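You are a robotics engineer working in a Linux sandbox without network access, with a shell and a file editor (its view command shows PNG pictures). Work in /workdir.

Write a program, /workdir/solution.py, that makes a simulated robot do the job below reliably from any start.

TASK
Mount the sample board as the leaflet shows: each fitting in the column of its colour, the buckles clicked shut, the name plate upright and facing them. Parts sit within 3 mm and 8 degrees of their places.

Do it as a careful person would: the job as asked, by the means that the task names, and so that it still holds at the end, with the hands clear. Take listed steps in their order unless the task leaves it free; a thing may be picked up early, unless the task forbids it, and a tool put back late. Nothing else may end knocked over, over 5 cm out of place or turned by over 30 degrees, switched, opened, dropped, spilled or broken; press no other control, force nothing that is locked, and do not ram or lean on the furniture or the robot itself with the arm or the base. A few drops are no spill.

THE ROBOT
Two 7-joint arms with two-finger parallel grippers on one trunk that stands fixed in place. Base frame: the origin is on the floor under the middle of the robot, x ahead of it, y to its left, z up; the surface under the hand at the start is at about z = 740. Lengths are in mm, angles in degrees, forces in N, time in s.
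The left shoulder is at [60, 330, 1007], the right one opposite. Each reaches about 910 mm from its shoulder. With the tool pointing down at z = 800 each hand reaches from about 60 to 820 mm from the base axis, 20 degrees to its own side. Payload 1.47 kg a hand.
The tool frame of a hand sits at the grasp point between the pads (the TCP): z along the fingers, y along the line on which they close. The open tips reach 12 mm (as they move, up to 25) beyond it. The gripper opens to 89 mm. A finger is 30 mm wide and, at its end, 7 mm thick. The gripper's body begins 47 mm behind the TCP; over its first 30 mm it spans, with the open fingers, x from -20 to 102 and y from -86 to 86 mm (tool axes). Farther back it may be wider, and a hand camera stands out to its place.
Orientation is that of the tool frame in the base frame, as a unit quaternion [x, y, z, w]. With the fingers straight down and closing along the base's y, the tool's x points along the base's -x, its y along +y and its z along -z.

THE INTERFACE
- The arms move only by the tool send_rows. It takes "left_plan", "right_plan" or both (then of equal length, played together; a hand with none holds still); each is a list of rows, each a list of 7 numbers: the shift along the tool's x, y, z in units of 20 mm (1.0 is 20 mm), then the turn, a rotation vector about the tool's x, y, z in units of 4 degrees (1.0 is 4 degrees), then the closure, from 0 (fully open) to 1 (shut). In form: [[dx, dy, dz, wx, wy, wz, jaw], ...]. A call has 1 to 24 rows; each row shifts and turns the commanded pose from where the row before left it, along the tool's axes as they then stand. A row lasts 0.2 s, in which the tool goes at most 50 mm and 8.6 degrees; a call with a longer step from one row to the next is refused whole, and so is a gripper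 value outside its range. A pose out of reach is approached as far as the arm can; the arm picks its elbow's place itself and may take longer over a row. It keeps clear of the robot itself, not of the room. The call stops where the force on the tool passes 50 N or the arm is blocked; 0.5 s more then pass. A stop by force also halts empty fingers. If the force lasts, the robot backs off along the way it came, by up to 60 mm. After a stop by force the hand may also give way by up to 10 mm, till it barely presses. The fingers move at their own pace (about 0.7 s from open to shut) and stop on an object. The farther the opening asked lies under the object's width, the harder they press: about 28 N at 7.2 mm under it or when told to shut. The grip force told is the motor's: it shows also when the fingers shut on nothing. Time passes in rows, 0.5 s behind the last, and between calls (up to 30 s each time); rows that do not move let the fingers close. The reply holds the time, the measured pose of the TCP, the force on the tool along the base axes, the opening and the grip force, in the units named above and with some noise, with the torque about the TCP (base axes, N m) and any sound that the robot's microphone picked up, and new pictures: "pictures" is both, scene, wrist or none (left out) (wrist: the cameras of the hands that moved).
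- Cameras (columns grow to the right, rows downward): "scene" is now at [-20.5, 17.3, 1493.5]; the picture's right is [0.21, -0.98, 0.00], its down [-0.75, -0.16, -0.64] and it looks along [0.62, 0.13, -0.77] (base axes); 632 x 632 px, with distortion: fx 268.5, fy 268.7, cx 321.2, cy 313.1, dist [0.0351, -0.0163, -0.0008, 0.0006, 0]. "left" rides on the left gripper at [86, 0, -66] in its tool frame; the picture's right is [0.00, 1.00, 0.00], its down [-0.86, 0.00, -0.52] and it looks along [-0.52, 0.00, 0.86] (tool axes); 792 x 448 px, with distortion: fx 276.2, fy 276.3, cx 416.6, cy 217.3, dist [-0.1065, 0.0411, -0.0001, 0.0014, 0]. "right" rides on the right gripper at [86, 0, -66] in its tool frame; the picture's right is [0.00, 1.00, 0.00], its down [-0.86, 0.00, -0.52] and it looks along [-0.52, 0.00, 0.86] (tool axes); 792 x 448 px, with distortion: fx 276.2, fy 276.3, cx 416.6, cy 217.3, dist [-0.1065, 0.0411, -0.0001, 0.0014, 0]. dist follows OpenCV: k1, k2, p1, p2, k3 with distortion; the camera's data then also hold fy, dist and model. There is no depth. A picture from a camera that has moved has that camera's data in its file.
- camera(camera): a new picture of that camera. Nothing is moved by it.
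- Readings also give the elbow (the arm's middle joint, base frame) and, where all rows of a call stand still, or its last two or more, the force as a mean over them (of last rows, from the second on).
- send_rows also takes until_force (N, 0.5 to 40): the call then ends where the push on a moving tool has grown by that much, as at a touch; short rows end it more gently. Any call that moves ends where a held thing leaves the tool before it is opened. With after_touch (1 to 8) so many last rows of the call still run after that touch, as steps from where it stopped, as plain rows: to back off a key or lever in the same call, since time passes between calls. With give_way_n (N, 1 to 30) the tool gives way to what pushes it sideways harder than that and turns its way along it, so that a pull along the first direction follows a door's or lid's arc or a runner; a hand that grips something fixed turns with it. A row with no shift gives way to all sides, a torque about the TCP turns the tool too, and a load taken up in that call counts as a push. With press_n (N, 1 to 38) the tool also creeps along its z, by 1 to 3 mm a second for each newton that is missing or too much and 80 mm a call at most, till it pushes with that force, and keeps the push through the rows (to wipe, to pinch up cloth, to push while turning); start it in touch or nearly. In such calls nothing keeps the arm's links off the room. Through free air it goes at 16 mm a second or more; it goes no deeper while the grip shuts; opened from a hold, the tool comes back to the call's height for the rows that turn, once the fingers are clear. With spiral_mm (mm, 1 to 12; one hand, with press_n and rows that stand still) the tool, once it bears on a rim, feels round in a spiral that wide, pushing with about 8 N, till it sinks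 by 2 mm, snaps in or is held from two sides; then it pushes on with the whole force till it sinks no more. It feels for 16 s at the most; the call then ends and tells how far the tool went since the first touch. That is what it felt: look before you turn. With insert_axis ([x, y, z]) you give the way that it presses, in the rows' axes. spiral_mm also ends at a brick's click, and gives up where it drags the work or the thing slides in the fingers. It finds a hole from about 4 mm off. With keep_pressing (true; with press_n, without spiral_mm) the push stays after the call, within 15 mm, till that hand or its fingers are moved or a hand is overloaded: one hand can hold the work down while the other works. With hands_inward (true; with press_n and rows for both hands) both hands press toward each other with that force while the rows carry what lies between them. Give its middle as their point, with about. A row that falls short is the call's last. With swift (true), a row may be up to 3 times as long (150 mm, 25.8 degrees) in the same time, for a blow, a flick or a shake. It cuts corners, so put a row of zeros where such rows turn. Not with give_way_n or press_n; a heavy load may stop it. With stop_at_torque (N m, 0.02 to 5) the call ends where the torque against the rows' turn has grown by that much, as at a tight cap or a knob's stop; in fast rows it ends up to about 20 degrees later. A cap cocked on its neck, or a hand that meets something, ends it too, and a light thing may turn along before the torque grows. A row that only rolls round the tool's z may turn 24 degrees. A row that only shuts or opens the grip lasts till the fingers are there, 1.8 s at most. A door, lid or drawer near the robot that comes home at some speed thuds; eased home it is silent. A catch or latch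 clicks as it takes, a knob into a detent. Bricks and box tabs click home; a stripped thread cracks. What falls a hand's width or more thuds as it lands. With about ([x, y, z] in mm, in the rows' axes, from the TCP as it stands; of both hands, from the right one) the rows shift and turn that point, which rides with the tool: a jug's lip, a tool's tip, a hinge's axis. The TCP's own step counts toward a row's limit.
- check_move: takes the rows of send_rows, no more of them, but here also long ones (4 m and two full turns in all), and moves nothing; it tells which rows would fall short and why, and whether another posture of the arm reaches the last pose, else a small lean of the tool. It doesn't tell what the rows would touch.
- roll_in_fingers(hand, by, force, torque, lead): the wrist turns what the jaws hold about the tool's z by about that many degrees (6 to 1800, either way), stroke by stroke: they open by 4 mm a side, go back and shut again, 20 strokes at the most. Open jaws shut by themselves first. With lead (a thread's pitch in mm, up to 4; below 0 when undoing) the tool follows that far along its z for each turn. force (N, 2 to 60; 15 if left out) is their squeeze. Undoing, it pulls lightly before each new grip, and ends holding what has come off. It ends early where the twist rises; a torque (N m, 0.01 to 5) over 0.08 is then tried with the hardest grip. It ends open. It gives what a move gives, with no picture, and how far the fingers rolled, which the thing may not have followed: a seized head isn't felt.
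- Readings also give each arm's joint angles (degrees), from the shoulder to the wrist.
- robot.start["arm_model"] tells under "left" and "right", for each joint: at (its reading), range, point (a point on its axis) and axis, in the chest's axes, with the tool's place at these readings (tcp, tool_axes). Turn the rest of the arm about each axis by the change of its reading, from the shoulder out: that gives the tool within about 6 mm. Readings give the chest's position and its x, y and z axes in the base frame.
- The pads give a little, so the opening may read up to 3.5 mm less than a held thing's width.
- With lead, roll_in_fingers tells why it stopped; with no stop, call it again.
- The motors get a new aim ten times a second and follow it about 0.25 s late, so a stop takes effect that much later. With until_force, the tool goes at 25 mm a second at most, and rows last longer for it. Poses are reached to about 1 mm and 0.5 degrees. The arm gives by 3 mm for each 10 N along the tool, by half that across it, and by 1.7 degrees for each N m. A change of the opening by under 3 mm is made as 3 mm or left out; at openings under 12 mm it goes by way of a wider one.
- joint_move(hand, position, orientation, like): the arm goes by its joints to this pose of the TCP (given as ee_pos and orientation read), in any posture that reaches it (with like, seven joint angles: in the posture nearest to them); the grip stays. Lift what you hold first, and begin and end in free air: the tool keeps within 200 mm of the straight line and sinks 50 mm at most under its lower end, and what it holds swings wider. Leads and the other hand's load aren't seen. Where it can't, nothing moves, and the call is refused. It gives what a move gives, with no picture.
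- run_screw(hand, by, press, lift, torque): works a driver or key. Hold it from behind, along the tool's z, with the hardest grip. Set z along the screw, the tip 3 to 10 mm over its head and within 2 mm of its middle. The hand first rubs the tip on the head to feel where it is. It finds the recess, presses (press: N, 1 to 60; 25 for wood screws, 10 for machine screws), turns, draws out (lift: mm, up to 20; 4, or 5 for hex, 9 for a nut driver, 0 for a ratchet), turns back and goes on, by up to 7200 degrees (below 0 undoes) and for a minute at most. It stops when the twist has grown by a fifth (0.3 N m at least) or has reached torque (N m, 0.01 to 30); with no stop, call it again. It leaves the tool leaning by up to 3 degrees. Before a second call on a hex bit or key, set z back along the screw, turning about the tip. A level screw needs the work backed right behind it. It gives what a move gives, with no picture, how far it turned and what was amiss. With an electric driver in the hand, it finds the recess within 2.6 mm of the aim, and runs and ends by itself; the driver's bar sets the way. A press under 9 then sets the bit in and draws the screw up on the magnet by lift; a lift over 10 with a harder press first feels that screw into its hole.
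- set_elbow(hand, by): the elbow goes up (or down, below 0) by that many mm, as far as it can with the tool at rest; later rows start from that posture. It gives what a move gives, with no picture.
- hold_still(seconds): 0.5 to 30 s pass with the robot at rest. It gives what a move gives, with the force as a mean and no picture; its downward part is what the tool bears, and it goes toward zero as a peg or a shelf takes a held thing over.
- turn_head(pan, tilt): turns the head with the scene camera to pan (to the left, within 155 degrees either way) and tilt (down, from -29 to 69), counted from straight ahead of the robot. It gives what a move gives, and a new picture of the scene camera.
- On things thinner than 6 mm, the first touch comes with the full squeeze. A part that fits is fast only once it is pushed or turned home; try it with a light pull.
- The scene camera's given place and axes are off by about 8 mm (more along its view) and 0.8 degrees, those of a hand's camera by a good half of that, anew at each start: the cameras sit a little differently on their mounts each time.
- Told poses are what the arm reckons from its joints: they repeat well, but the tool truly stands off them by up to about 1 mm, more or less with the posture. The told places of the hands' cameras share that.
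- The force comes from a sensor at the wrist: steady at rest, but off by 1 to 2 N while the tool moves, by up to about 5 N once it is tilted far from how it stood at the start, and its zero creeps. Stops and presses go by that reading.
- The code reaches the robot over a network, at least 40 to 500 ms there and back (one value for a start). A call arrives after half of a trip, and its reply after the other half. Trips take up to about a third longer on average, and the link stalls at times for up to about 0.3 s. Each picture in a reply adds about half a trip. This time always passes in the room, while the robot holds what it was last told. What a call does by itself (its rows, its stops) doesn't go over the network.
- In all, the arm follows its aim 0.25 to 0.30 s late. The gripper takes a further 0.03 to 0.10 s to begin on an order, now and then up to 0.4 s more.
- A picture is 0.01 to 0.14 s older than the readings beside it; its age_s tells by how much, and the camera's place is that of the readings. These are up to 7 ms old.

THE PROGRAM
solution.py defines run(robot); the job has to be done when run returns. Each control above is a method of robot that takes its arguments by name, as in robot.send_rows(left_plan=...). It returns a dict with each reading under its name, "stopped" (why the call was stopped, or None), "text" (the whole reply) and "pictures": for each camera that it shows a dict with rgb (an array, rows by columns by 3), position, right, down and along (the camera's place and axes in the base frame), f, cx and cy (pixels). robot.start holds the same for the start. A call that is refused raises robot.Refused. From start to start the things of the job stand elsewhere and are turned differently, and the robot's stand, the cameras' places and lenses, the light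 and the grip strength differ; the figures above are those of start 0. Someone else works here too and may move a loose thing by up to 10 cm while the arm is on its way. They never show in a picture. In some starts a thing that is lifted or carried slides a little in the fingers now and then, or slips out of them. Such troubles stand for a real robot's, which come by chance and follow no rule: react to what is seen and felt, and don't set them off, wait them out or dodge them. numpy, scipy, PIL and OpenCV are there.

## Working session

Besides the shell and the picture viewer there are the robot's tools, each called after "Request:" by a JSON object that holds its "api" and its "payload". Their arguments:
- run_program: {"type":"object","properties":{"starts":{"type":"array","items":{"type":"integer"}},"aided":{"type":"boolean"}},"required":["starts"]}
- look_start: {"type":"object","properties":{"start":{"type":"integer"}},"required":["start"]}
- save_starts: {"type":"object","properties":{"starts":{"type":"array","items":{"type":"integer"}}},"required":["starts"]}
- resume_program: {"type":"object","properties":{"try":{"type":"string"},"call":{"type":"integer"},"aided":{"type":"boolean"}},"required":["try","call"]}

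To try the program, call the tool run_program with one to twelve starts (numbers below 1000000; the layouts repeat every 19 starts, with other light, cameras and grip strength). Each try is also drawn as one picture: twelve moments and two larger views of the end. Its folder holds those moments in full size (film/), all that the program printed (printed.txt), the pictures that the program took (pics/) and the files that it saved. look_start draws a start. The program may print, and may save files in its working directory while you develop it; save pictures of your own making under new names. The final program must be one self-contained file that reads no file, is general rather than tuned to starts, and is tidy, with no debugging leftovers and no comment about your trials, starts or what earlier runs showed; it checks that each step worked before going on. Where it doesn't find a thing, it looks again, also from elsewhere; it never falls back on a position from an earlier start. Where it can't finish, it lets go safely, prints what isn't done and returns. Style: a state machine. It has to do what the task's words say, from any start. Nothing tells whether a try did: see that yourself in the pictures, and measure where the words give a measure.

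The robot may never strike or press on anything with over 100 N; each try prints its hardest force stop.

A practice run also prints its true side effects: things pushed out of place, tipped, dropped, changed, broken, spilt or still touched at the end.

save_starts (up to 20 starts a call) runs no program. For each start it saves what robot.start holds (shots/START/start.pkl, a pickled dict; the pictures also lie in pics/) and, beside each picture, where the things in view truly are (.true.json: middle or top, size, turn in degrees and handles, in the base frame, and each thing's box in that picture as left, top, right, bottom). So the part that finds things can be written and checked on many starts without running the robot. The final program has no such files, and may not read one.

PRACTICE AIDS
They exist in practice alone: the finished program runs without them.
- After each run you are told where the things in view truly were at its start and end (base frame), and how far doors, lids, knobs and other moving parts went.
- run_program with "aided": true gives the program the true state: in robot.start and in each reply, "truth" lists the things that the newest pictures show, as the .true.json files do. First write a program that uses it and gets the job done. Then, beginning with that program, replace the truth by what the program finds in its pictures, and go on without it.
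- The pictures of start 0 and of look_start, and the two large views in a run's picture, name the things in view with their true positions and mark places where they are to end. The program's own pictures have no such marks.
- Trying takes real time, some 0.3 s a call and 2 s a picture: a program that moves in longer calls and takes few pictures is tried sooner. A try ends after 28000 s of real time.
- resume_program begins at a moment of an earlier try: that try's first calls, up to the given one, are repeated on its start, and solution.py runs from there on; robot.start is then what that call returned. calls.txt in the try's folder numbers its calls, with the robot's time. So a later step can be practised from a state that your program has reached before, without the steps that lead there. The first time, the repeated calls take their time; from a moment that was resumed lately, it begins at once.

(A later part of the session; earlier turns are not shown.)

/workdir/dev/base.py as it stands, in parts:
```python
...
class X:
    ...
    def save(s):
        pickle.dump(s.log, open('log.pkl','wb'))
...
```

```bash
cd /workdir; ls runs/002_start0 runs/002_start0/pics | head -80; cut -c1-220 runs/002_start0/printed.txt | head -30; head -8 runs/002_start0/calls.txt
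```

```text
runs/002_start0:
calls.txt
film
film.png
log.pkl
pics
printed.txt
solution.py

runs/002_start0/pics:
000_left.json
000_left.png
000_right.json
000_right.png
000_scene.json
000_scene.png
004_left.json
004_left.png
006_left.json
006_left.png
008_left.json
008_left.png
010_left.json
010_left.png
013_left.json
013_left.png
015_left.json
015_left.png
017_left.json
017_left.png
020_left.json
020_left.png
022_left.json
022_left.png
024_left.json
024_left.png
027_left.json
027_left.png
029_left.json
029_left.png
031_left.json
031_left.png
034_left.json
034_left.png
036_left.json
036_left.png
038_left.json
038_left.png
041_left.json
041_left.png
043_left.json
043_left.png
045_left.json
045_left.png
047_left.json
047_left.png
050_left.json
050_left.png
052_left.json
052_left.png
056_right.json
056_right.png
058_right.json
058_right.png
061_right.json
061_right.png
063_right.json
063_right.png
065_right.json
065_right.png
068_right.json
068_right.png
[{'name': 'orange buckle housing', 'centre': [477.0, 431.0, 746.0], 'size': [35.0, 12.0, 46.0], 'yaw': -107.0, 'tilt': 90, 'foot_top_z': [740.0, 752.0]}, {'name': 'orange strap slider', 'centre': [426.0, 332.0, 744.0], '
right t 2.1 goal [ 380. -330. 1080.] err [ 0.  -0.5 -0.3] [0.2 0.  0. ] stop None F [-0.1, -0.1, 0.3] w 88.8 J [34.9, -35.0, -25.0, 126.3, -13.9, 86.2, -165.1]
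left t 5.8 goal [ 943.3  289.8 1042.8] err [-120.7  -19.8   10.8] [0.6 6.4 2.2] stop None F [-0.1, 0.1, 0.2] w 88.8 J [-4.8, 59.8, 43.1, 23.8, -38.2, 79.2, -176.1]
left t 6.9 goal [ 921.   161.7 1042.8] err [-97.1 105.    9.4] [0.6 6.2 2.2] stop None F [0.1, 0.1, -0.1] w 88.8 J [-4.1, 60.2, 42.6, 23.1, -38.1, 79.1, -176.1]
left t 8.2 goal [ 898.6   33.6 1042.8] err [-73.9 228.8   8.8] [0.6 6.  2.2] stop None F [0.0, -0.1, 0.0] w 88.8 J [-3.2, 60.6, 41.5, 22.2, -37.4, 79.0, -176.1]
left t 10.2 goal [854.3  41.4 964.8] err [-16.1 101.5  39.2] [0.  2.2 0.9] stop None F [0.0, 0.1, -0.1] w 88.8 J [6.8, 66.6, 42.1, 21.0, -43.5, 71.0, -167.6]
left t 11.7 goal [876.6 169.4 964.8] err [-28.4 -16.5  25.5] [0.  1.4 0.6] stop None F [0.2, -0.5, 0.1] w 88.8 J [5.7, 67.7, 40.9, 21.8, -42.5, 68.2, -168.7]
left t 13.3 goal [899.  297.5 964.8] err [-36.9 -98.8  16.9] [-0.   0.6  0.5] stop None F [0.1, -0.1, 0.1] w 88.8 J [2.0, 68.6, 40.2, 22.0, -40.4, 66.1, -172.7]
left t 15.2 goal [864.5 303.5 904.2] err [-0.7 -0.1  0.5] [0.2 0.3 0.1] stop None F [0.0, 0.1, -0.1] w 88.8 J [-21.1, 65.7, 50.9, 51.3, -50.7, 50.7, -171.0]
left t 17.2 goal [842.2 175.4 904.2] err [ 0.7  0.4 -0.2] [ 0.2 -0.1  0.1] stop None F [0.1, -0.2, 0.1] w 88.8 J [-11.6, 62.1, 46.9, 56.4, -53.2, 48.6, -157.1]
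left t 19.1 goal [819.8  47.4 904.2] err [-0.4 -0.3  0.2] [-0.  -0.1 -0.1] stop None F [0.0, -0.1, -0.1] w 88.8 J [3.3, 65.7, 45.7, 46.8, -56.6, 53.8, -148.4]
taken dict_keys(['stopped', 'text', 'taken', 'truth', 'pictures'])
left t 21.3 goal [600. 100. 900.] err [-0.6  0.5 -0.9] [-0.2 -0.3 -0.1] stop None F [-0.2, 0.1, -0.3] w 88.8 J [-21.6, 40.2, 58.8, 92.6, -36.5, 68.1, -134.8]
left t 23.3 goal [720. 170. 800.] err [-0.1  0.6  0.1] [-0.2  0.3 -0.1] stop None F [0.1, -0.2, 0.4] w 88.8 J [-11.3, 62.7, 46.4, 62.9, -42.7, 70.5, -148.3]
left t 24.8 goal [650. 170. 800.] err [ 0.3 -0.6  0.1] [ 0.3 -0.2  0.1] stop None F [0.1, -0.1, 0.2] w 88.8 J [-22.3, 51.6, 51.0, 89.0, -44.5, 61.2, -139.5]
left t 27.4 goal [720.  70. 800.] err [1.5 1.1 0.9] [0.2 0.  0.2] stop None F [0.1, 0.1, 0.2] w 88.8 J [4.7, 70.6, 45.0, 43.9, -43.3, 77.2, -144.9]
left t 29.6 goal [650.  70. 800.] err [-1.1 -1.3 -1.4] [-0.2  0.1  0.1] stop None F [0.1, -0.1, 0.0] w 88.8 J [-7.8, 56.3, 48.2, 78.0, -43.1, 64.6, -134.0]
left t 31.7 goal [720. -30. 800.] err [-19.3  24.5   0.5] [-0.2  0.  -0.3] stop None F [0.2, 0.1, 0.0] w 88.8 J [21.4, 80.2, 40.7, 19.4, -40.0, 84.9, -146.4]
left t 33.2 goal [650. -30. 800.] err [-1.1  0.5 -1.3] [ 0.3  0.  -0.2] stop None F [0.1, 0.0, 0.0] w 88.8 J [9.2, 64.9, 45.4, 57.6, -42.9, 72.2, -131.7]
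left t 35.9 goal [520. 260. 800.] err [-1.3 -0.2 -0.4] [0.  0.1 0.2] stop None F [0.6, 0.0, 0.1] w 88.8 J [-50.5, 29.1, 60.4, 127.2, -37.5, 44.1, -144.4]
left t 37.5 goal [570. 350. 800.] err [ 0.6 -0.7  0.1] [-0.1  0.2  0.1] stop None F [0.2, -0.3, 0.1] w 88.8 J [-53.0, 35.6, 54.9, 116.2, -39.1, 48.8, -155.5]
left t 39.2 goal [520. 431. 800.] err [-0.3 -0.3  0. ] [ 0.2 -0.5 -0.1] stop None F [-0.2, -0.5, 0.3] w 88.8 J [-70.4, 29.5, 59.4, 126.3, -37.8, 43.9, -165.6]
left t 40.8 goal [470. 332. 800.] err [-0.3 -0.1  0.6] [-0.5  0.1  0. ] stop None F [0.2, -0.3, 0.1] w 88.8 J [-72.9, 20.1, 70.9, 139.5, -31.1, 38.1, -157.6]
left t 43.0 goal [510. 551. 800.] err [1.  0.5 0.2] [-0.2  0.2 -0.2] stop None F [0.1, -0.2, 0.1] w 88.8 J [-82.7, 38.8, 61.3, 117.6, -44.7, 51.3, -176.1]
left t 45.6 goal [640. 271. 800.] err [ 1.3  1.4 -1.7] [ 0.6 -0.1  0. ] stop None F [0.4, -0.2, 0.1] w 88.8 J [-37.3, 49.4, 54.7, 96.8, -46.8, 59.4, -146.2]
left t 48.2 goal [ 450.  400. 1000.] err [-1.4 -1.9  0.1] [-0.1 -0.3  0.5] stop None F [0.1, -0.6, 0.3] w 88.8 J [-116.0, 38.0, 120.5, 125.9, -32.9, 77.5, -161.2]
right t 50.5 goal [ 490. -190.  830.] err [ 0.2 -1.  -0.6] [-0.1  0.2 -0.1] stop None F [0.2, -0.1, 0.5] w 88.8 J [43.2, 9.8, -25.4, 130.9, 6.4, 40.7, -166.7]
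right t 51.9 goal [ 550. -223.  810.] err [1.2 1.5 1.2] [ 0.  -0.2  0.1] stop None F [0.2, 1.0, 0.0] w 88.8 J [32.1, 20.1, -20.3, 120.3, 10.5, 41.0, -175.1]
right t 54.3 goal [ 590. -300.  800.] err [-1.1 -0.6 -0.3] [ 0.1 -0.3  0. ] stop None F [-0.4, -0.2, 0.0] w 88.8 J [-0.3, 24.3, 3.7, 114.4, -2.2, 41.0, -175.3]
right t 56.3 goal [ 620. -135.  800.] err [ 0.1 -0.5 -0.9] [-0.1  0.3 -0.1] stop None F [0.2, -0.8, -0.5] w 88.8 J [12.8, 35.3, 7.5, 96.7, -5.7, 48.6, -157.2]
1 2.1 s send_rows
2 5.8 s send_rows
3 5.9 s camera
4 6.9 s send_rows
5 7.1 s camera
6 8.2 s send_rows
7 8.3 s camera
8 10.2 s send_rows
```

View /workdir/runs/002_start0/film.png

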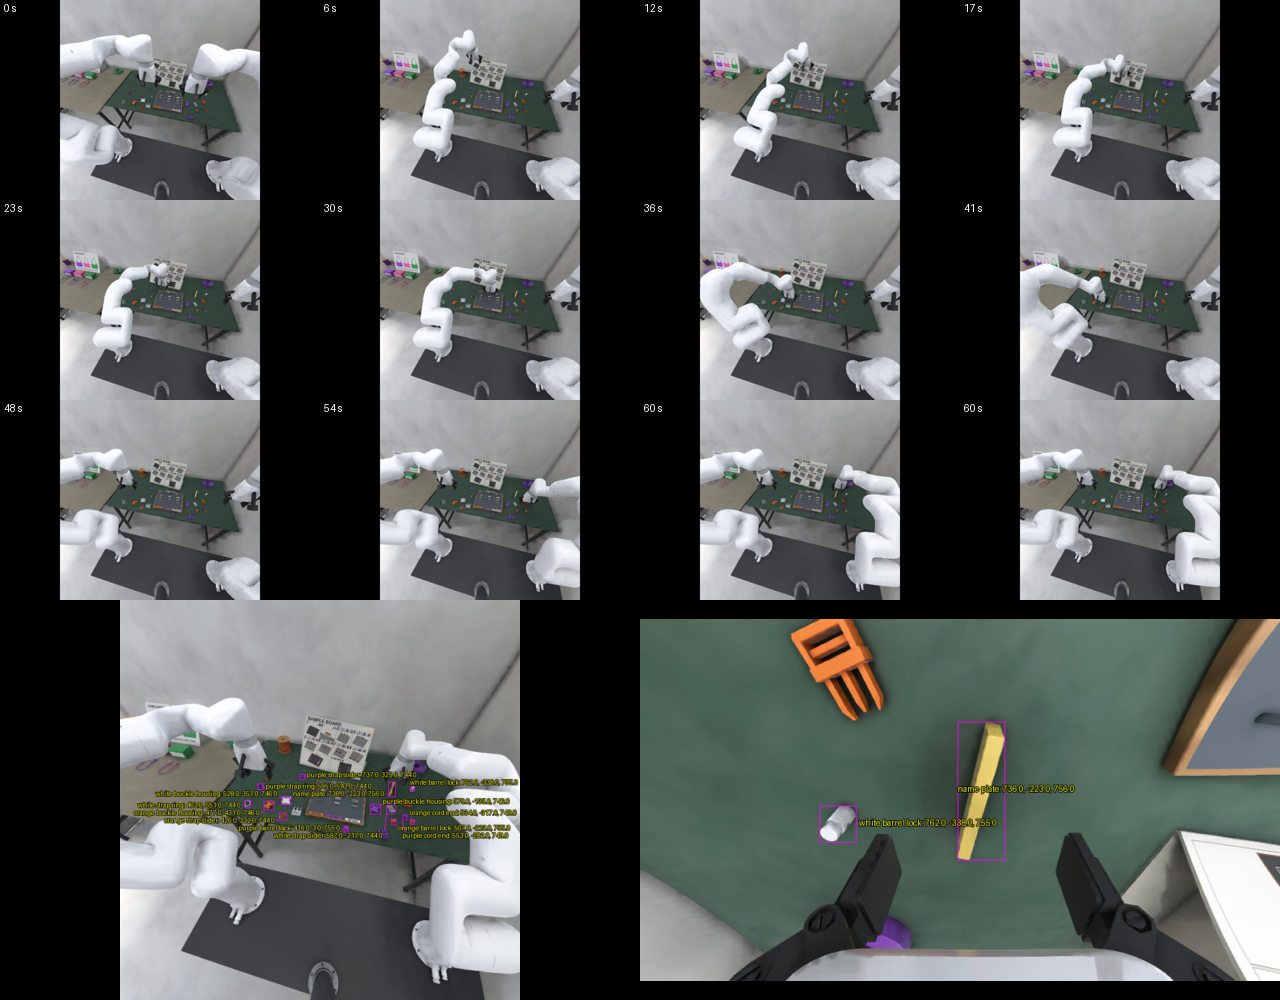

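```bash
cd /workdir; cat > dev/mont.py <<'E'
import sys
from PIL import Image
def mont(files,out,cols=2,rot=False,scale=1.0,crop=None):
    ims=[Image.open(f).convert('RGB') for f in files]
    if crop: ims=[i.crop(crop) for i in ims]
    if rot: ims=[i.rotate(180) for i in ims]
    ims=[i.resize((int(i.width*scale),int(i.height*scale)),Image.LANCZOS) for i in ims]
    w=max(i.width for i in ims);h=max(i.height for i in ims)
    M=Image.new('RGB',(w*cols,h*((len(ims)+cols-1)//cols)))
    for k,i in enumerate(ims): M.paste(i,((k%cols)*w,(k//cols)*h))
    M.save(out)
E
python3 -c "
import sys; sys.path.insert(0,'dev')
from mont import mont
P='runs/002_start0/pics/%03d_left.png'
mont([P%i for i in (10,15,17,20)],'v/a.png',rot=True)
"
```

```text
(no output)
```

View /workdir/v/a.png

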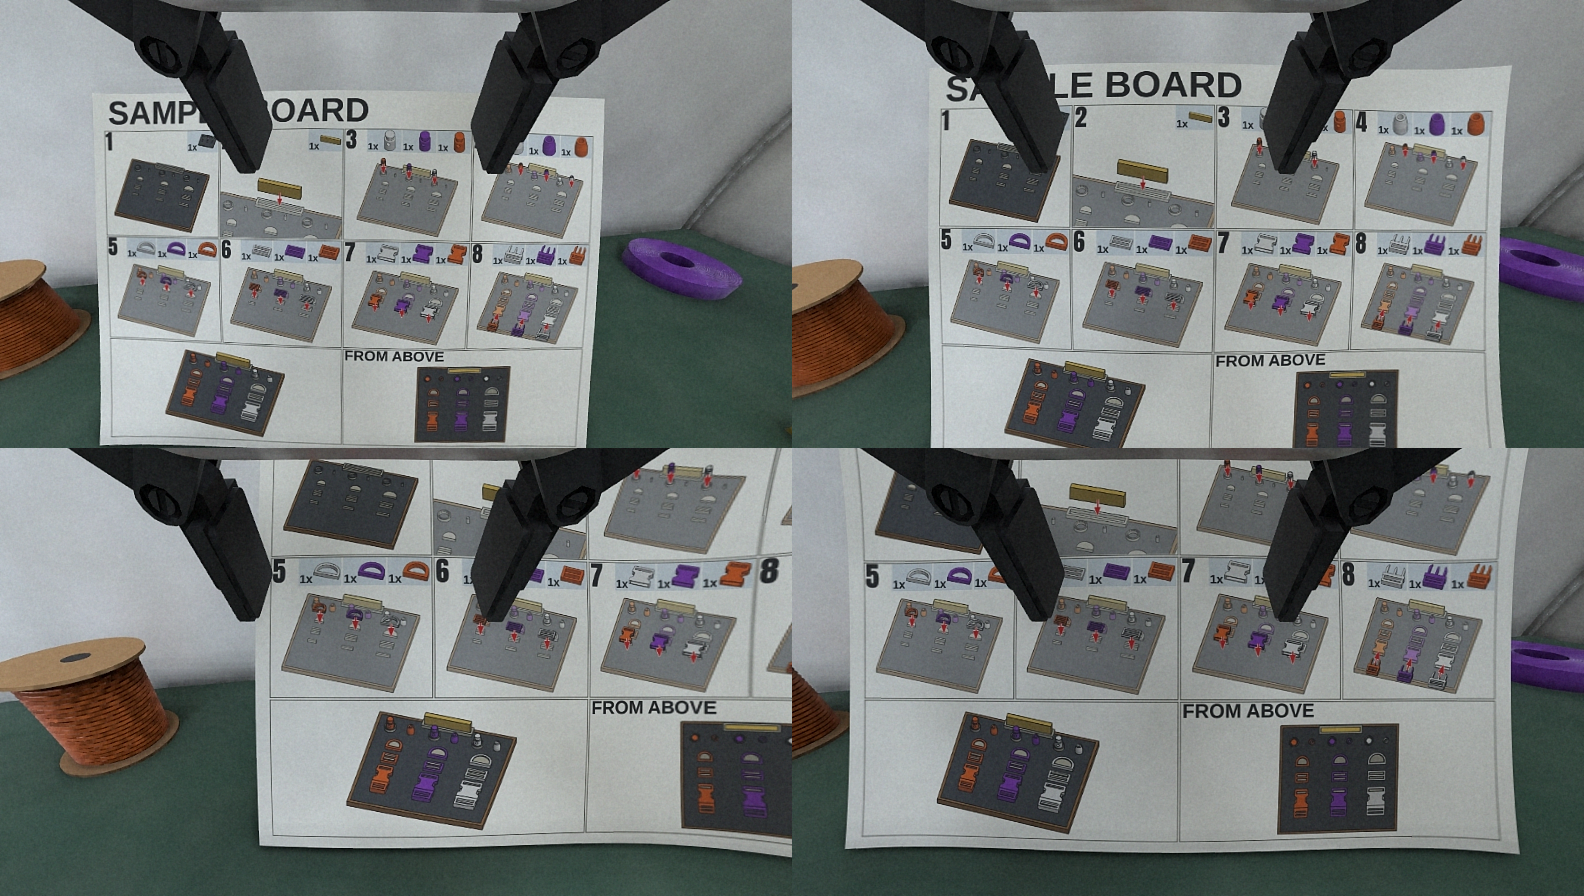

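```bash
cd /workdir; python3 -c "
from PIL import Image
P='runs/002_start0/pics/%03d_left.png'
a=Image.open(P%20).rotate(180); b=Image.open(P%22).rotate(180); c=Image.open(P%17).rotate(180)
M=Image.new('RGB',(1600,1300))
M.paste(c.crop((335,250,535,390)).resize((800,560),Image.LANCZOS),(0,0))
M.paste(b.crop((250,250,450,390)).resize((800,560),Image.LANCZOS),(800,0))
M.paste(b.crop((130,100,530,260)).resize((1600,640),Image.LANCZOS),(0,600))
M.save('v/a.png')
import sys; sys.path.insert(0,'dev')
from mont import mont
mont([P%i for i in (24,27,29,31,34,38)],'v/b.png',rot=True)
"
```

```text
(no output)
```

View /workdir/v/a.png

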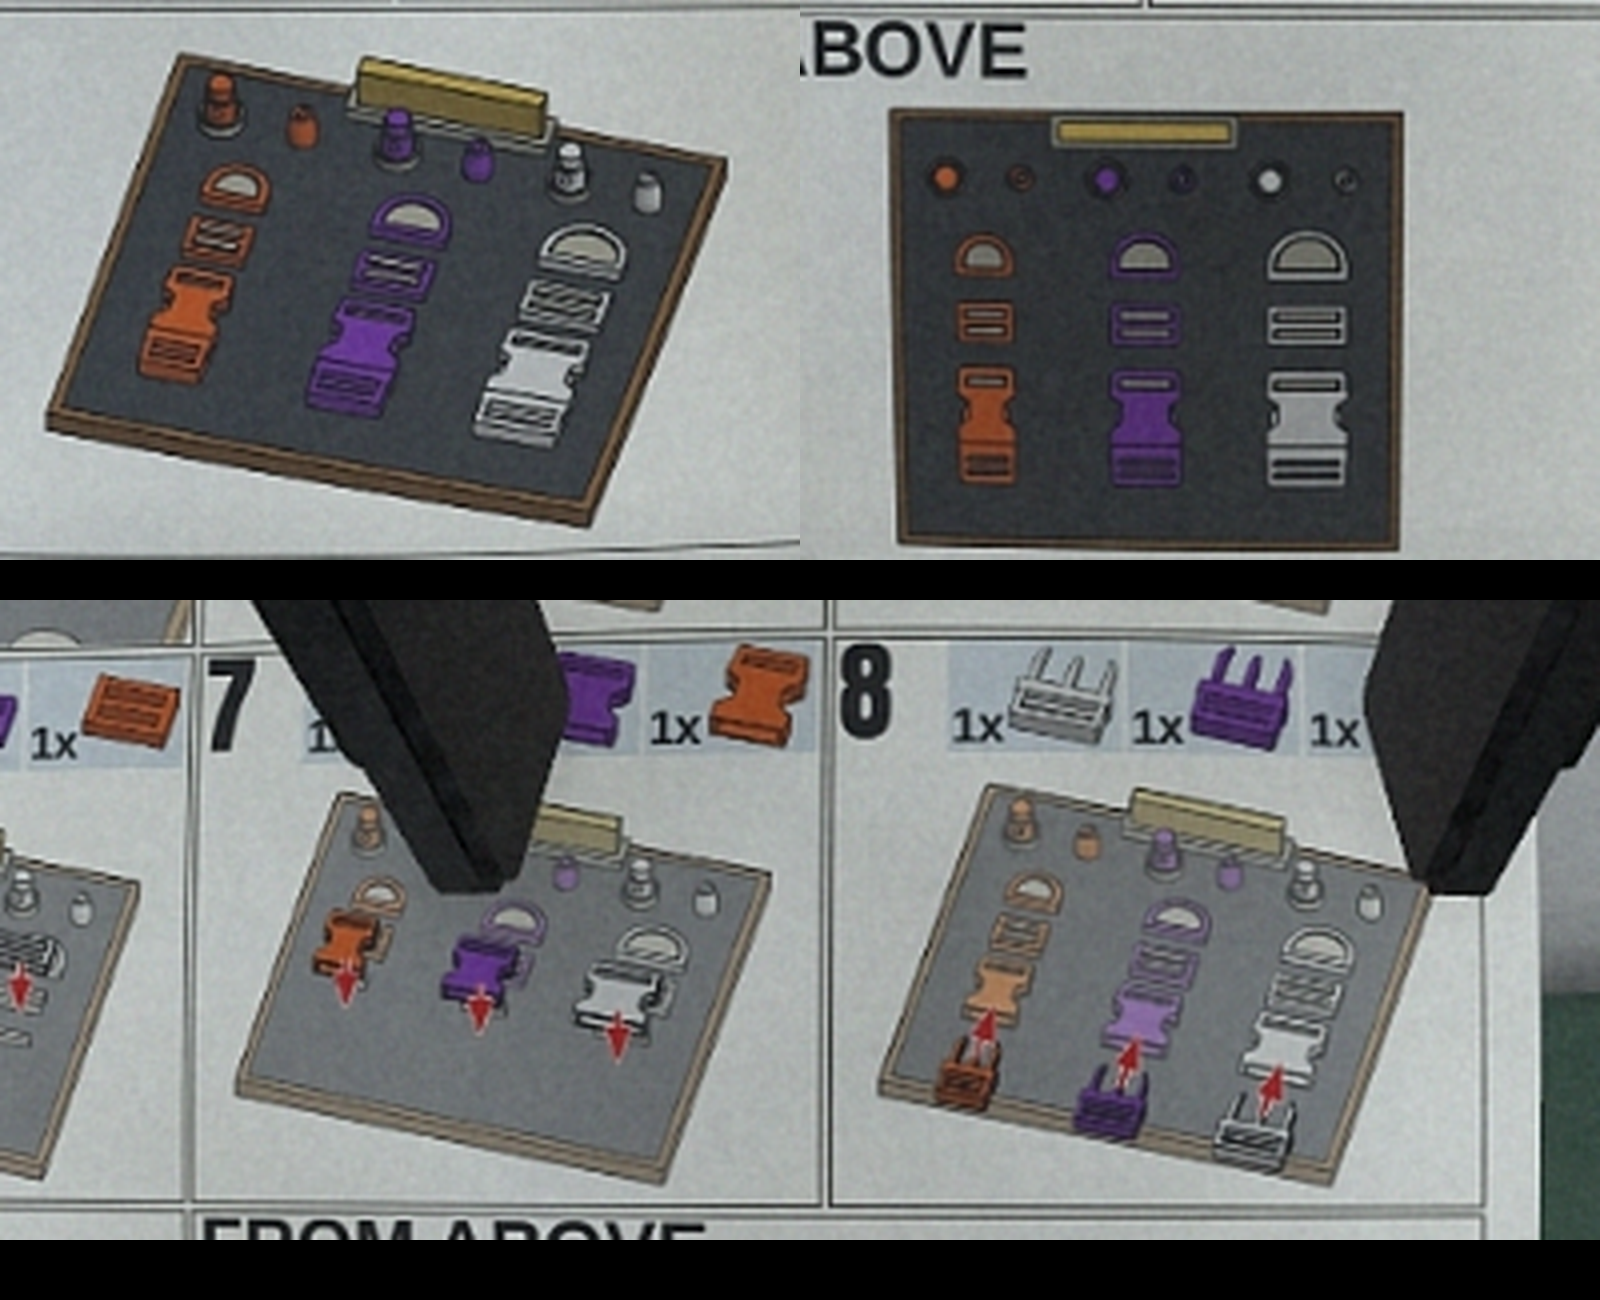

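View /workdir/v/b.png

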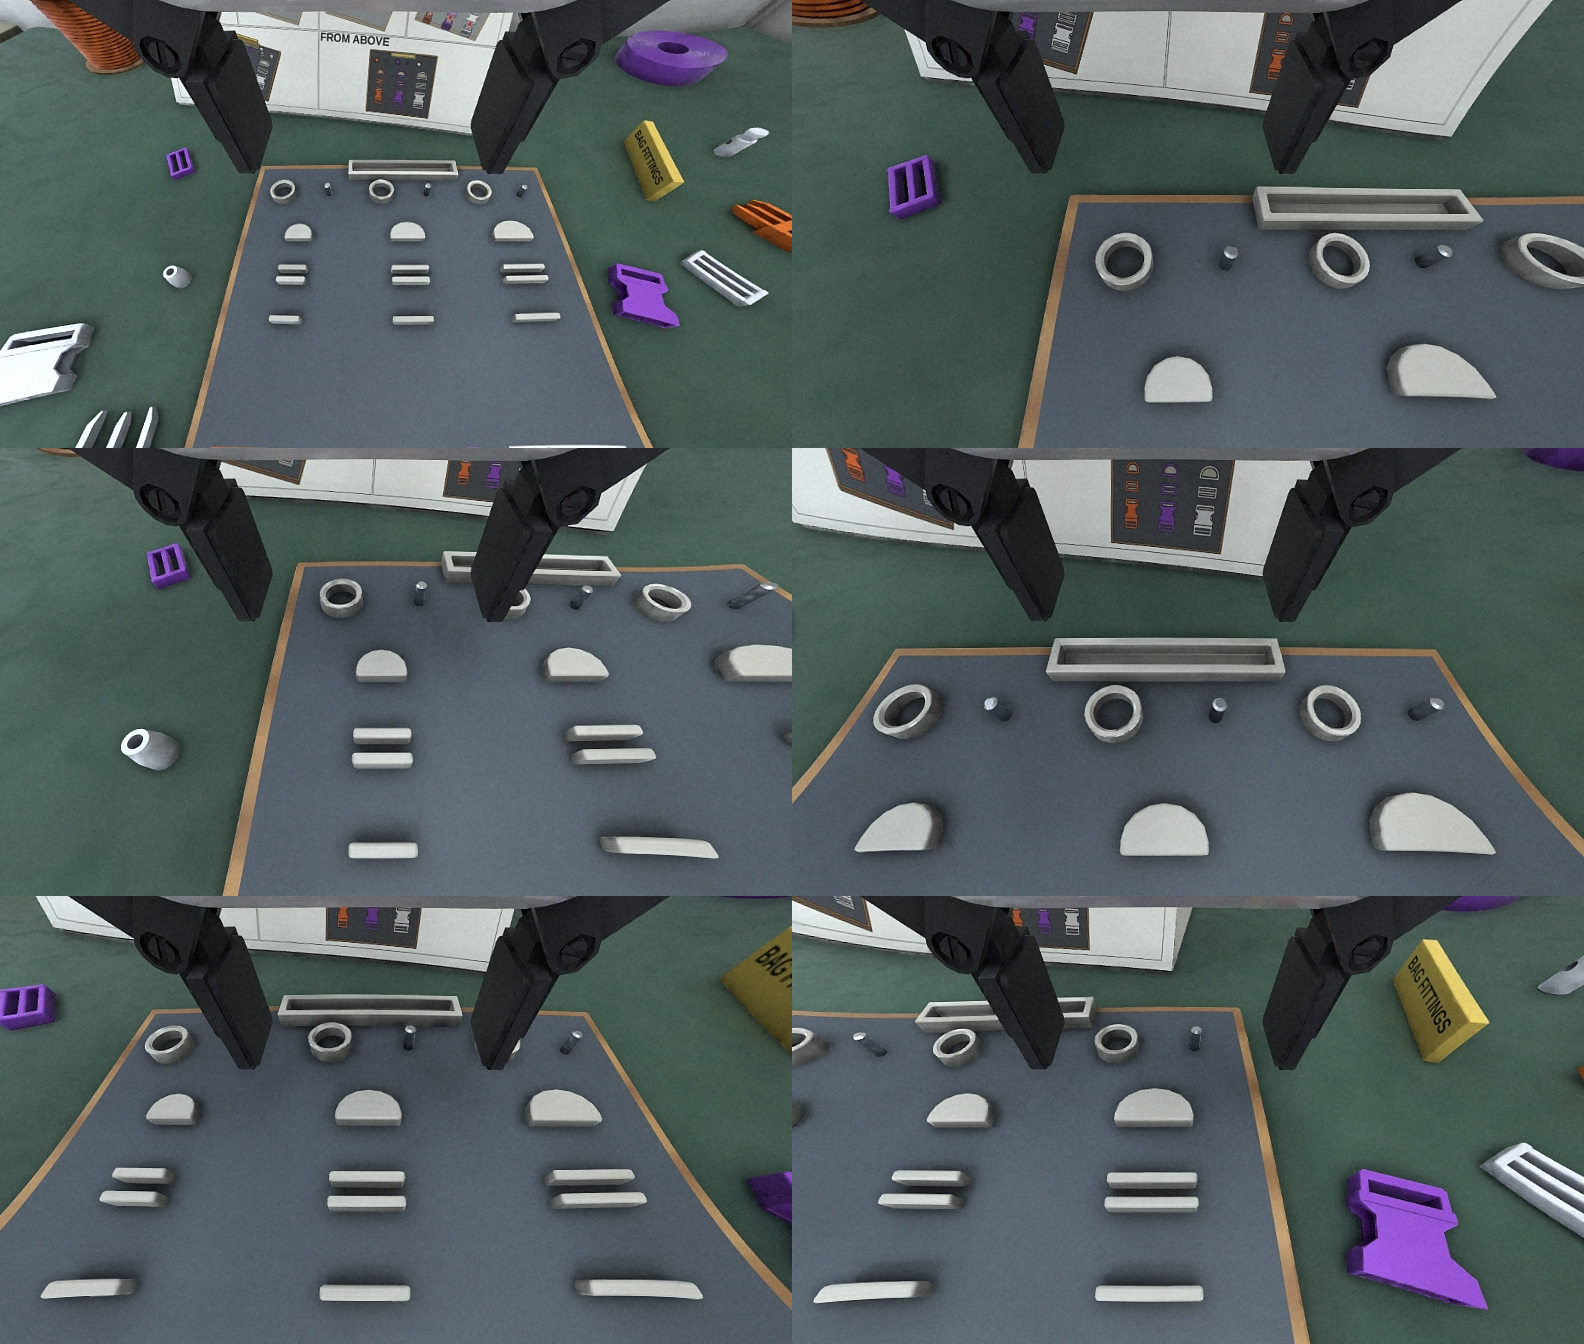

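```bash
cd /workdir; python3 -c "
import sys; sys.path.insert(0,'dev')
from mont import mont
P='runs/002_start0/pics/%03d_left.png'
mont([P%i for i in (41,43,45,47,50,52)],'v/a.png',rot=True)
P='runs/002_start0/pics/%03d_right.png'
mont([P%i for i in (56,58,61,63,65,68)],'v/b.png',rot=True)
"
```

```text
(no output)
```

View /workdir/v/a.png

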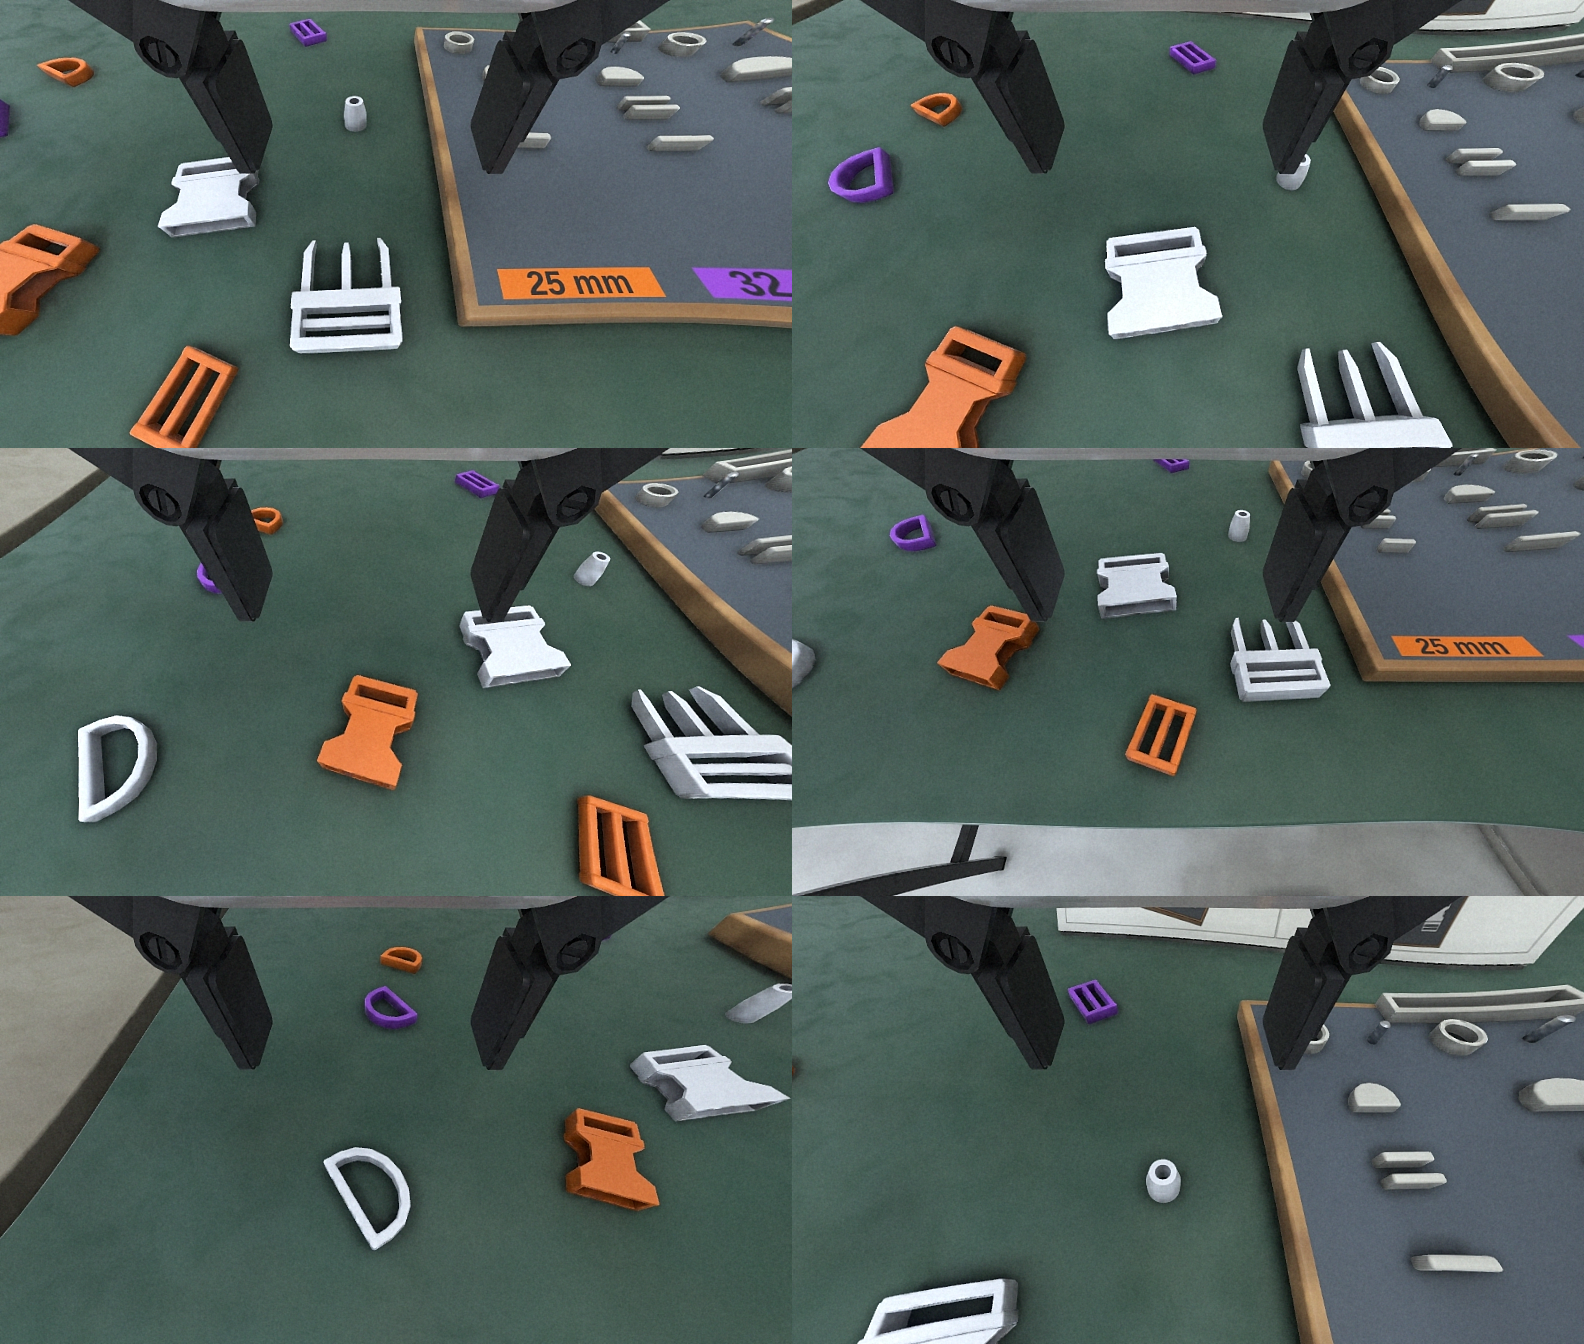

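View /workdir/v/b.png

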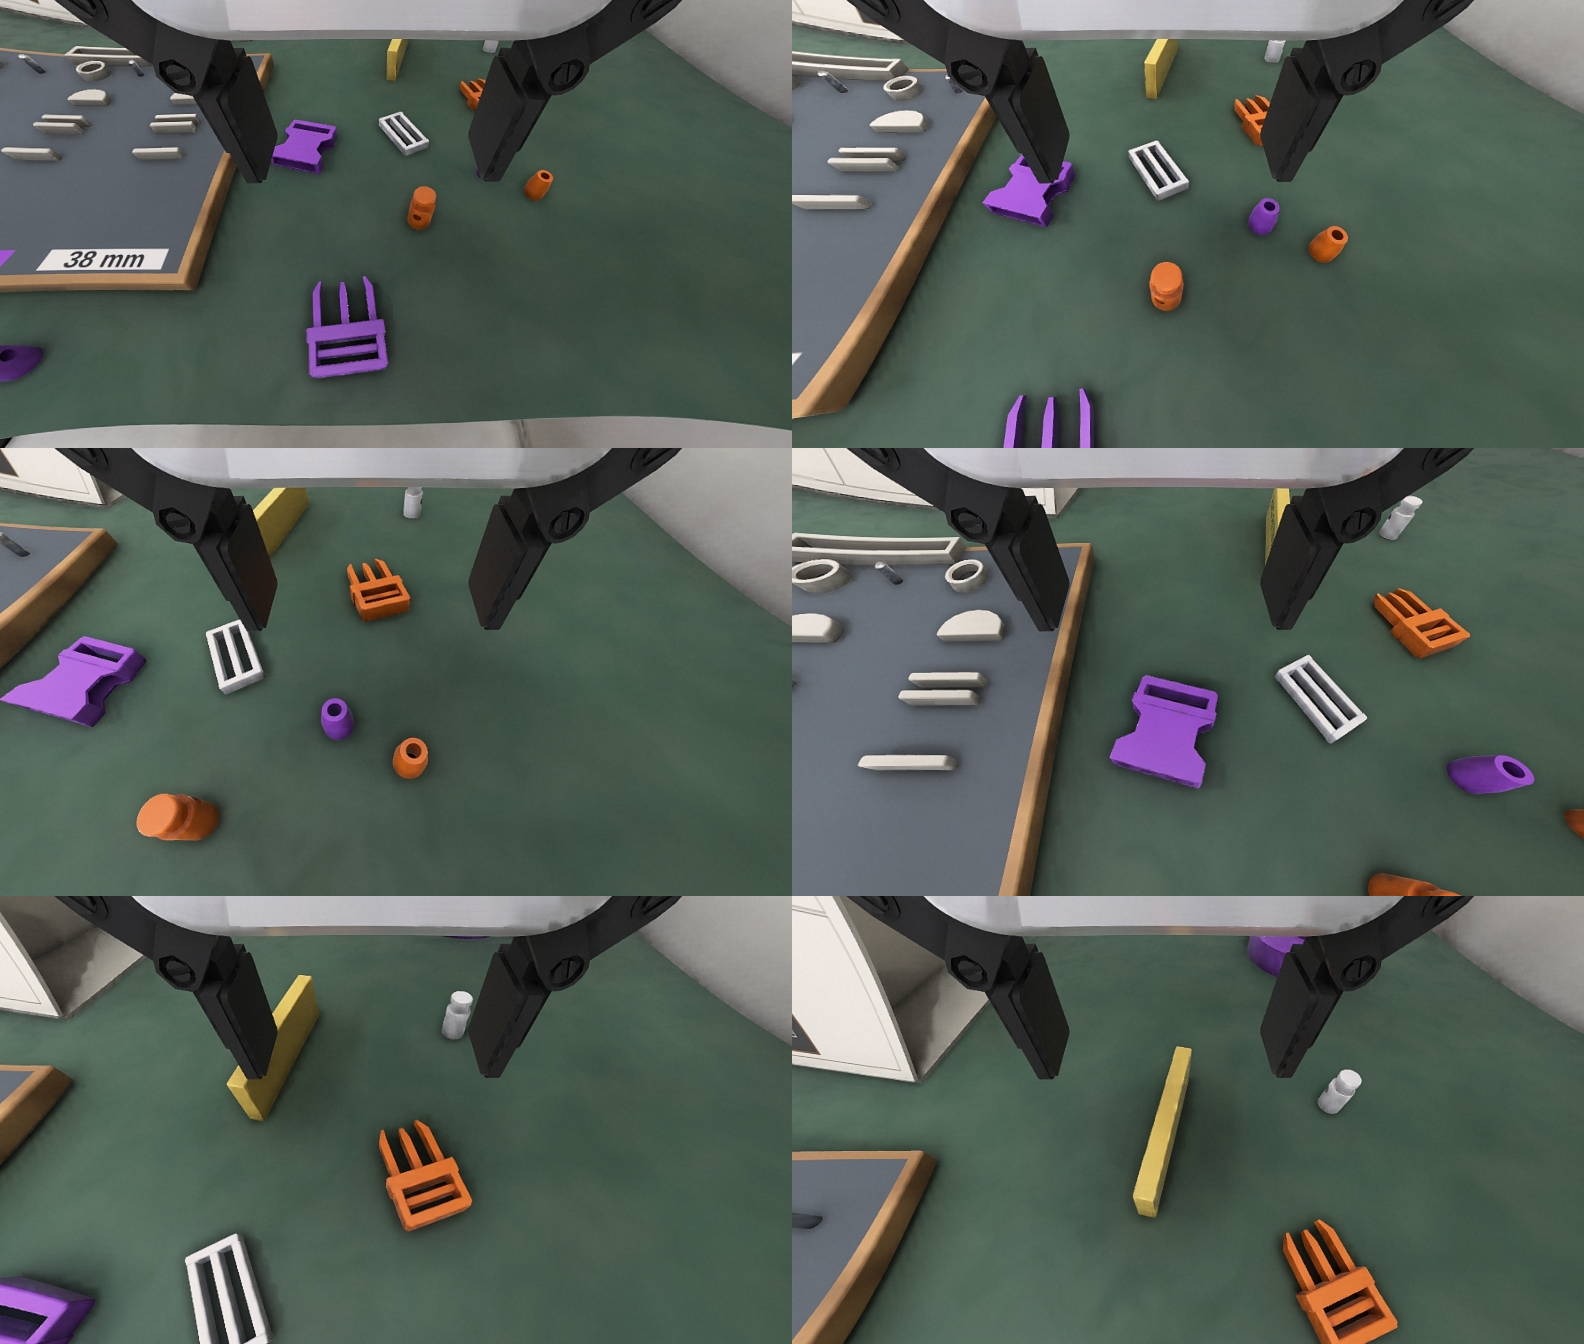

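```bash
cd /workdir; cat > dev/base.py <<'E'
import numpy as np, cv2, pickle, json
from scipy.spatial.transform import Rotation as Rot

DOWN = np.diag([-1.0, 1.0, -1.0])
SIDE={'left':1,'right':-1}
def rz(d): return Rot.from_euler('z', d, degrees=True).as_matrix()
def ry(d): return Rot.from_euler('y', d, degrees=True).as_matrix()
def rx(d): return Rot.from_euler('x', d, degrees=True).as_matrix()
def az(h,p): return np.degrees(np.arctan2(p[1]-330*SIDE[h],p[0]-60))
def split(R):
    q=Rot.from_matrix(R@DOWN).as_quat(); yaw=np.degrees(2*np.arctan2(q[2],q[3]))
    return yaw, Rot.from_matrix(rz(-yaw)@R@DOWN).as_rotvec()
def join(yaw,t): return rz(yaw)@Rot.from_rotvec(t).as_matrix()@DOWN
class X:
    def __init__(s, robot):
        s.r = robot; s.last = robot.start; s.jaw = {'left':0.0,'right':0.0}; s.log=[]
    def pose(s, h):
        return np.array(s.last[h+'_ee_pos'], float), Rot.from_quat(s.last[h+'_orientation']).as_matrix()
    def rows(s, h, p, R, jaw, step=45, turn=8):
        p0, R0 = s.pose(h)
        y0,t0=split(R0); y1,t1=split(R)
        ref=az(h,p0)+SIDE[h]*(s.last[h+'_joint angles'][6]+170)
        y0=ref+(y0-ref+180)%360-180
        ref=az(h,p)+SIDE[h]*155
        y1=ref+(y1-ref+180)%360-180
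        n = int(max(1, np.ceil(np.linalg.norm(p-p0)/step), np.ceil(np.hypot(y1-y0,np.degrees(np.linalg.norm(t1-t0)))/turn)))
        out=[]; Rc=R0
        for i in range(1,n+1):
            Rn=join(y0+(y1-y0)*i/n,t0+(t1-t0)*i/n)
            out.append(list(Rc.T@(p-p0)/n/20)+list(Rot.from_matrix(Rc.T@Rn).as_rotvec(degrees=True)/4)+[jaw])
            Rc = Rn
        return [[float(a) for a in r] for r in out]
    def move(s, h, p, R, jaw=None, step=45, quiet=False, **kw):
        if jaw is not None: s.jaw[h]=jaw
        p=np.array(p,float)
        rows = s.rows(h,p,R,s.jaw[h],step)
        while rows:
            k = kw if len(rows)<=24 else {a:b for a,b in kw.items() if a!='pictures'}
            s.last = s.r.send_rows(**{h+'_plan':rows[:24]}, **k); rows=rows[24:]
            if s.last['stopped']: break
        q,Q = s.pose(h)
        if not quiet: print(h,'t',s.last['time_s'],'goal',p.round(1),'err',(q-p).round(1),np.round(Rot.from_matrix(Q@R.T).as_rotvec(degrees=True),1),'stop',s.last['stopped'],'F',s.last[h+'_contact_force'],'w',s.last[h+'_width'],'J',s.last[h+'_joint angles'])
        return s.last
    def send(s,h,rows,**kw):
        s.last=s.r.send_rows(**{h+'_plan':[[float(a) for a in r] for r in rows]},**kw); L=s.last
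        print(h,'t',L['time_s'],'rows',len(rows),np.round(np.sum(rows,0)[:6]*[20,20,20,4,4,4],2),rows[-1][6],kw,'->',L[h+'_ee_pos'],np.round(Rot.from_matrix(s.pose(h)[1]@DOWN).as_rotvec(degrees=True),2),'F',L[h+'_contact_force'],'w',L[h+'_width'],L[h+'_grip_force'],L['stopped'])
        return L
    def snap(s, h, tag=''):
        r = s.r.camera(camera=h)
        s.log.append((tag,h,r['pictures'][h],{k:v for k,v in s.last.items() if k not in('pictures',)}, r.get('truth')))
        return r
    def look(s,h,target,yaw,dist,tilt=0,off=40,tag=''):
        R=rz(yaw)@ry(tilt)@DOWN
        d=R@np.array([-np.sin(np.radians(off)),0,np.cos(np.radians(off))])
        s.move(h,np.array(target)-d*dist-R@CAM_P,R)
        s.send(h,[[0]*6+[s.jaw[h]]])
        s.snap(h,tag)
    def save(s):
        pickle.dump(s.log, open('log.pkl','wb'))
CAM_P = np.array([86.,0,-66]); CAM_A=np.array([-0.5157,0,0.8568])
E
cat dev/base.py > solution.py; cat >> solution.py <<'E'
def run(robot):
    x = X(robot)
    x.move('right',[380,-400,1000],rz(-20)@DOWN)
    h='left'
    x.move(h,[640,400,800],DOWN)
    for i in range(3): x.send(h,[[0]*7])
    for d in (0.3,0.3,0.3,0.3,-0.5,-0.5,-0.5,1,1,-2,0): x.send(h,[[d/20,0,0,0,0,0,0]])
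    for d in (0.3,0.3,0.3,-0.5,-0.5,1,0): x.send(h,[[0,d/20,0,0,0,0,0]])
    for d in (0.3,0.3,-0.5,-0.5,1,0): x.send(h,[[0,0,0,0,0,d/4,0]])
    print(robot.check_move(left_plan=[[-10,0,0,0,0,0,0]]))
    for jaw in (0,0.15,0.3,0.45,0.6,0.75,0.9,1.0):
        x.move(h,[640,400,775],DOWN,jaw=jaw)
        x.send(h,[[0]*6+[jaw]]*2)
        x.snap(h,'jaw')
        x.send(h,[[0,0,0.1,0,0,0,jaw]]*14,until_force=3)
        x.send(h,[[0]*6+[jaw]]*2)
    print(x.last['text'])
    x.move(h,[640,400,850],DOWN,jaw=0)
    x.move(h,[520,100,850],DOWN,jaw=0)
    x.move(h,[520,100,790],DOWN,jaw=0)
    x.send(h,[[0,0,0.1,0,0,0,0]]*18,until_force=3)
    x.send(h,[[0]*7]*2)
    x.move(h,[520,100,900],DOWN,jaw=0)
    for yaw,dist,tilt,off in ((0,300,0,15),(60,260,0,15),(120,260,0,15),(180,260,0,15),(240,260,0,15),(280,240,0,15),(0,250,15,15),(0,260,-20,20)):
        x.look(h,[590,100,755],yaw,dist,tilt,off,'board')
    x.move(h,[450,400,1000],DOWN)
    h='right'
    x.move(h,[500,-100,950],DOWN)
    for yaw,dist,tilt,off in ((0,300,0,15),(-60,260,0,25),(-120,260,0,25),(-180,240,0,15),(-240,240,0,15),(0,250,15,15),(0,260,-20,20)):
        x.look(h,[560,0,755],yaw,dist,tilt,off,'board')
    x.save()
E
```

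```text
(no output)
```

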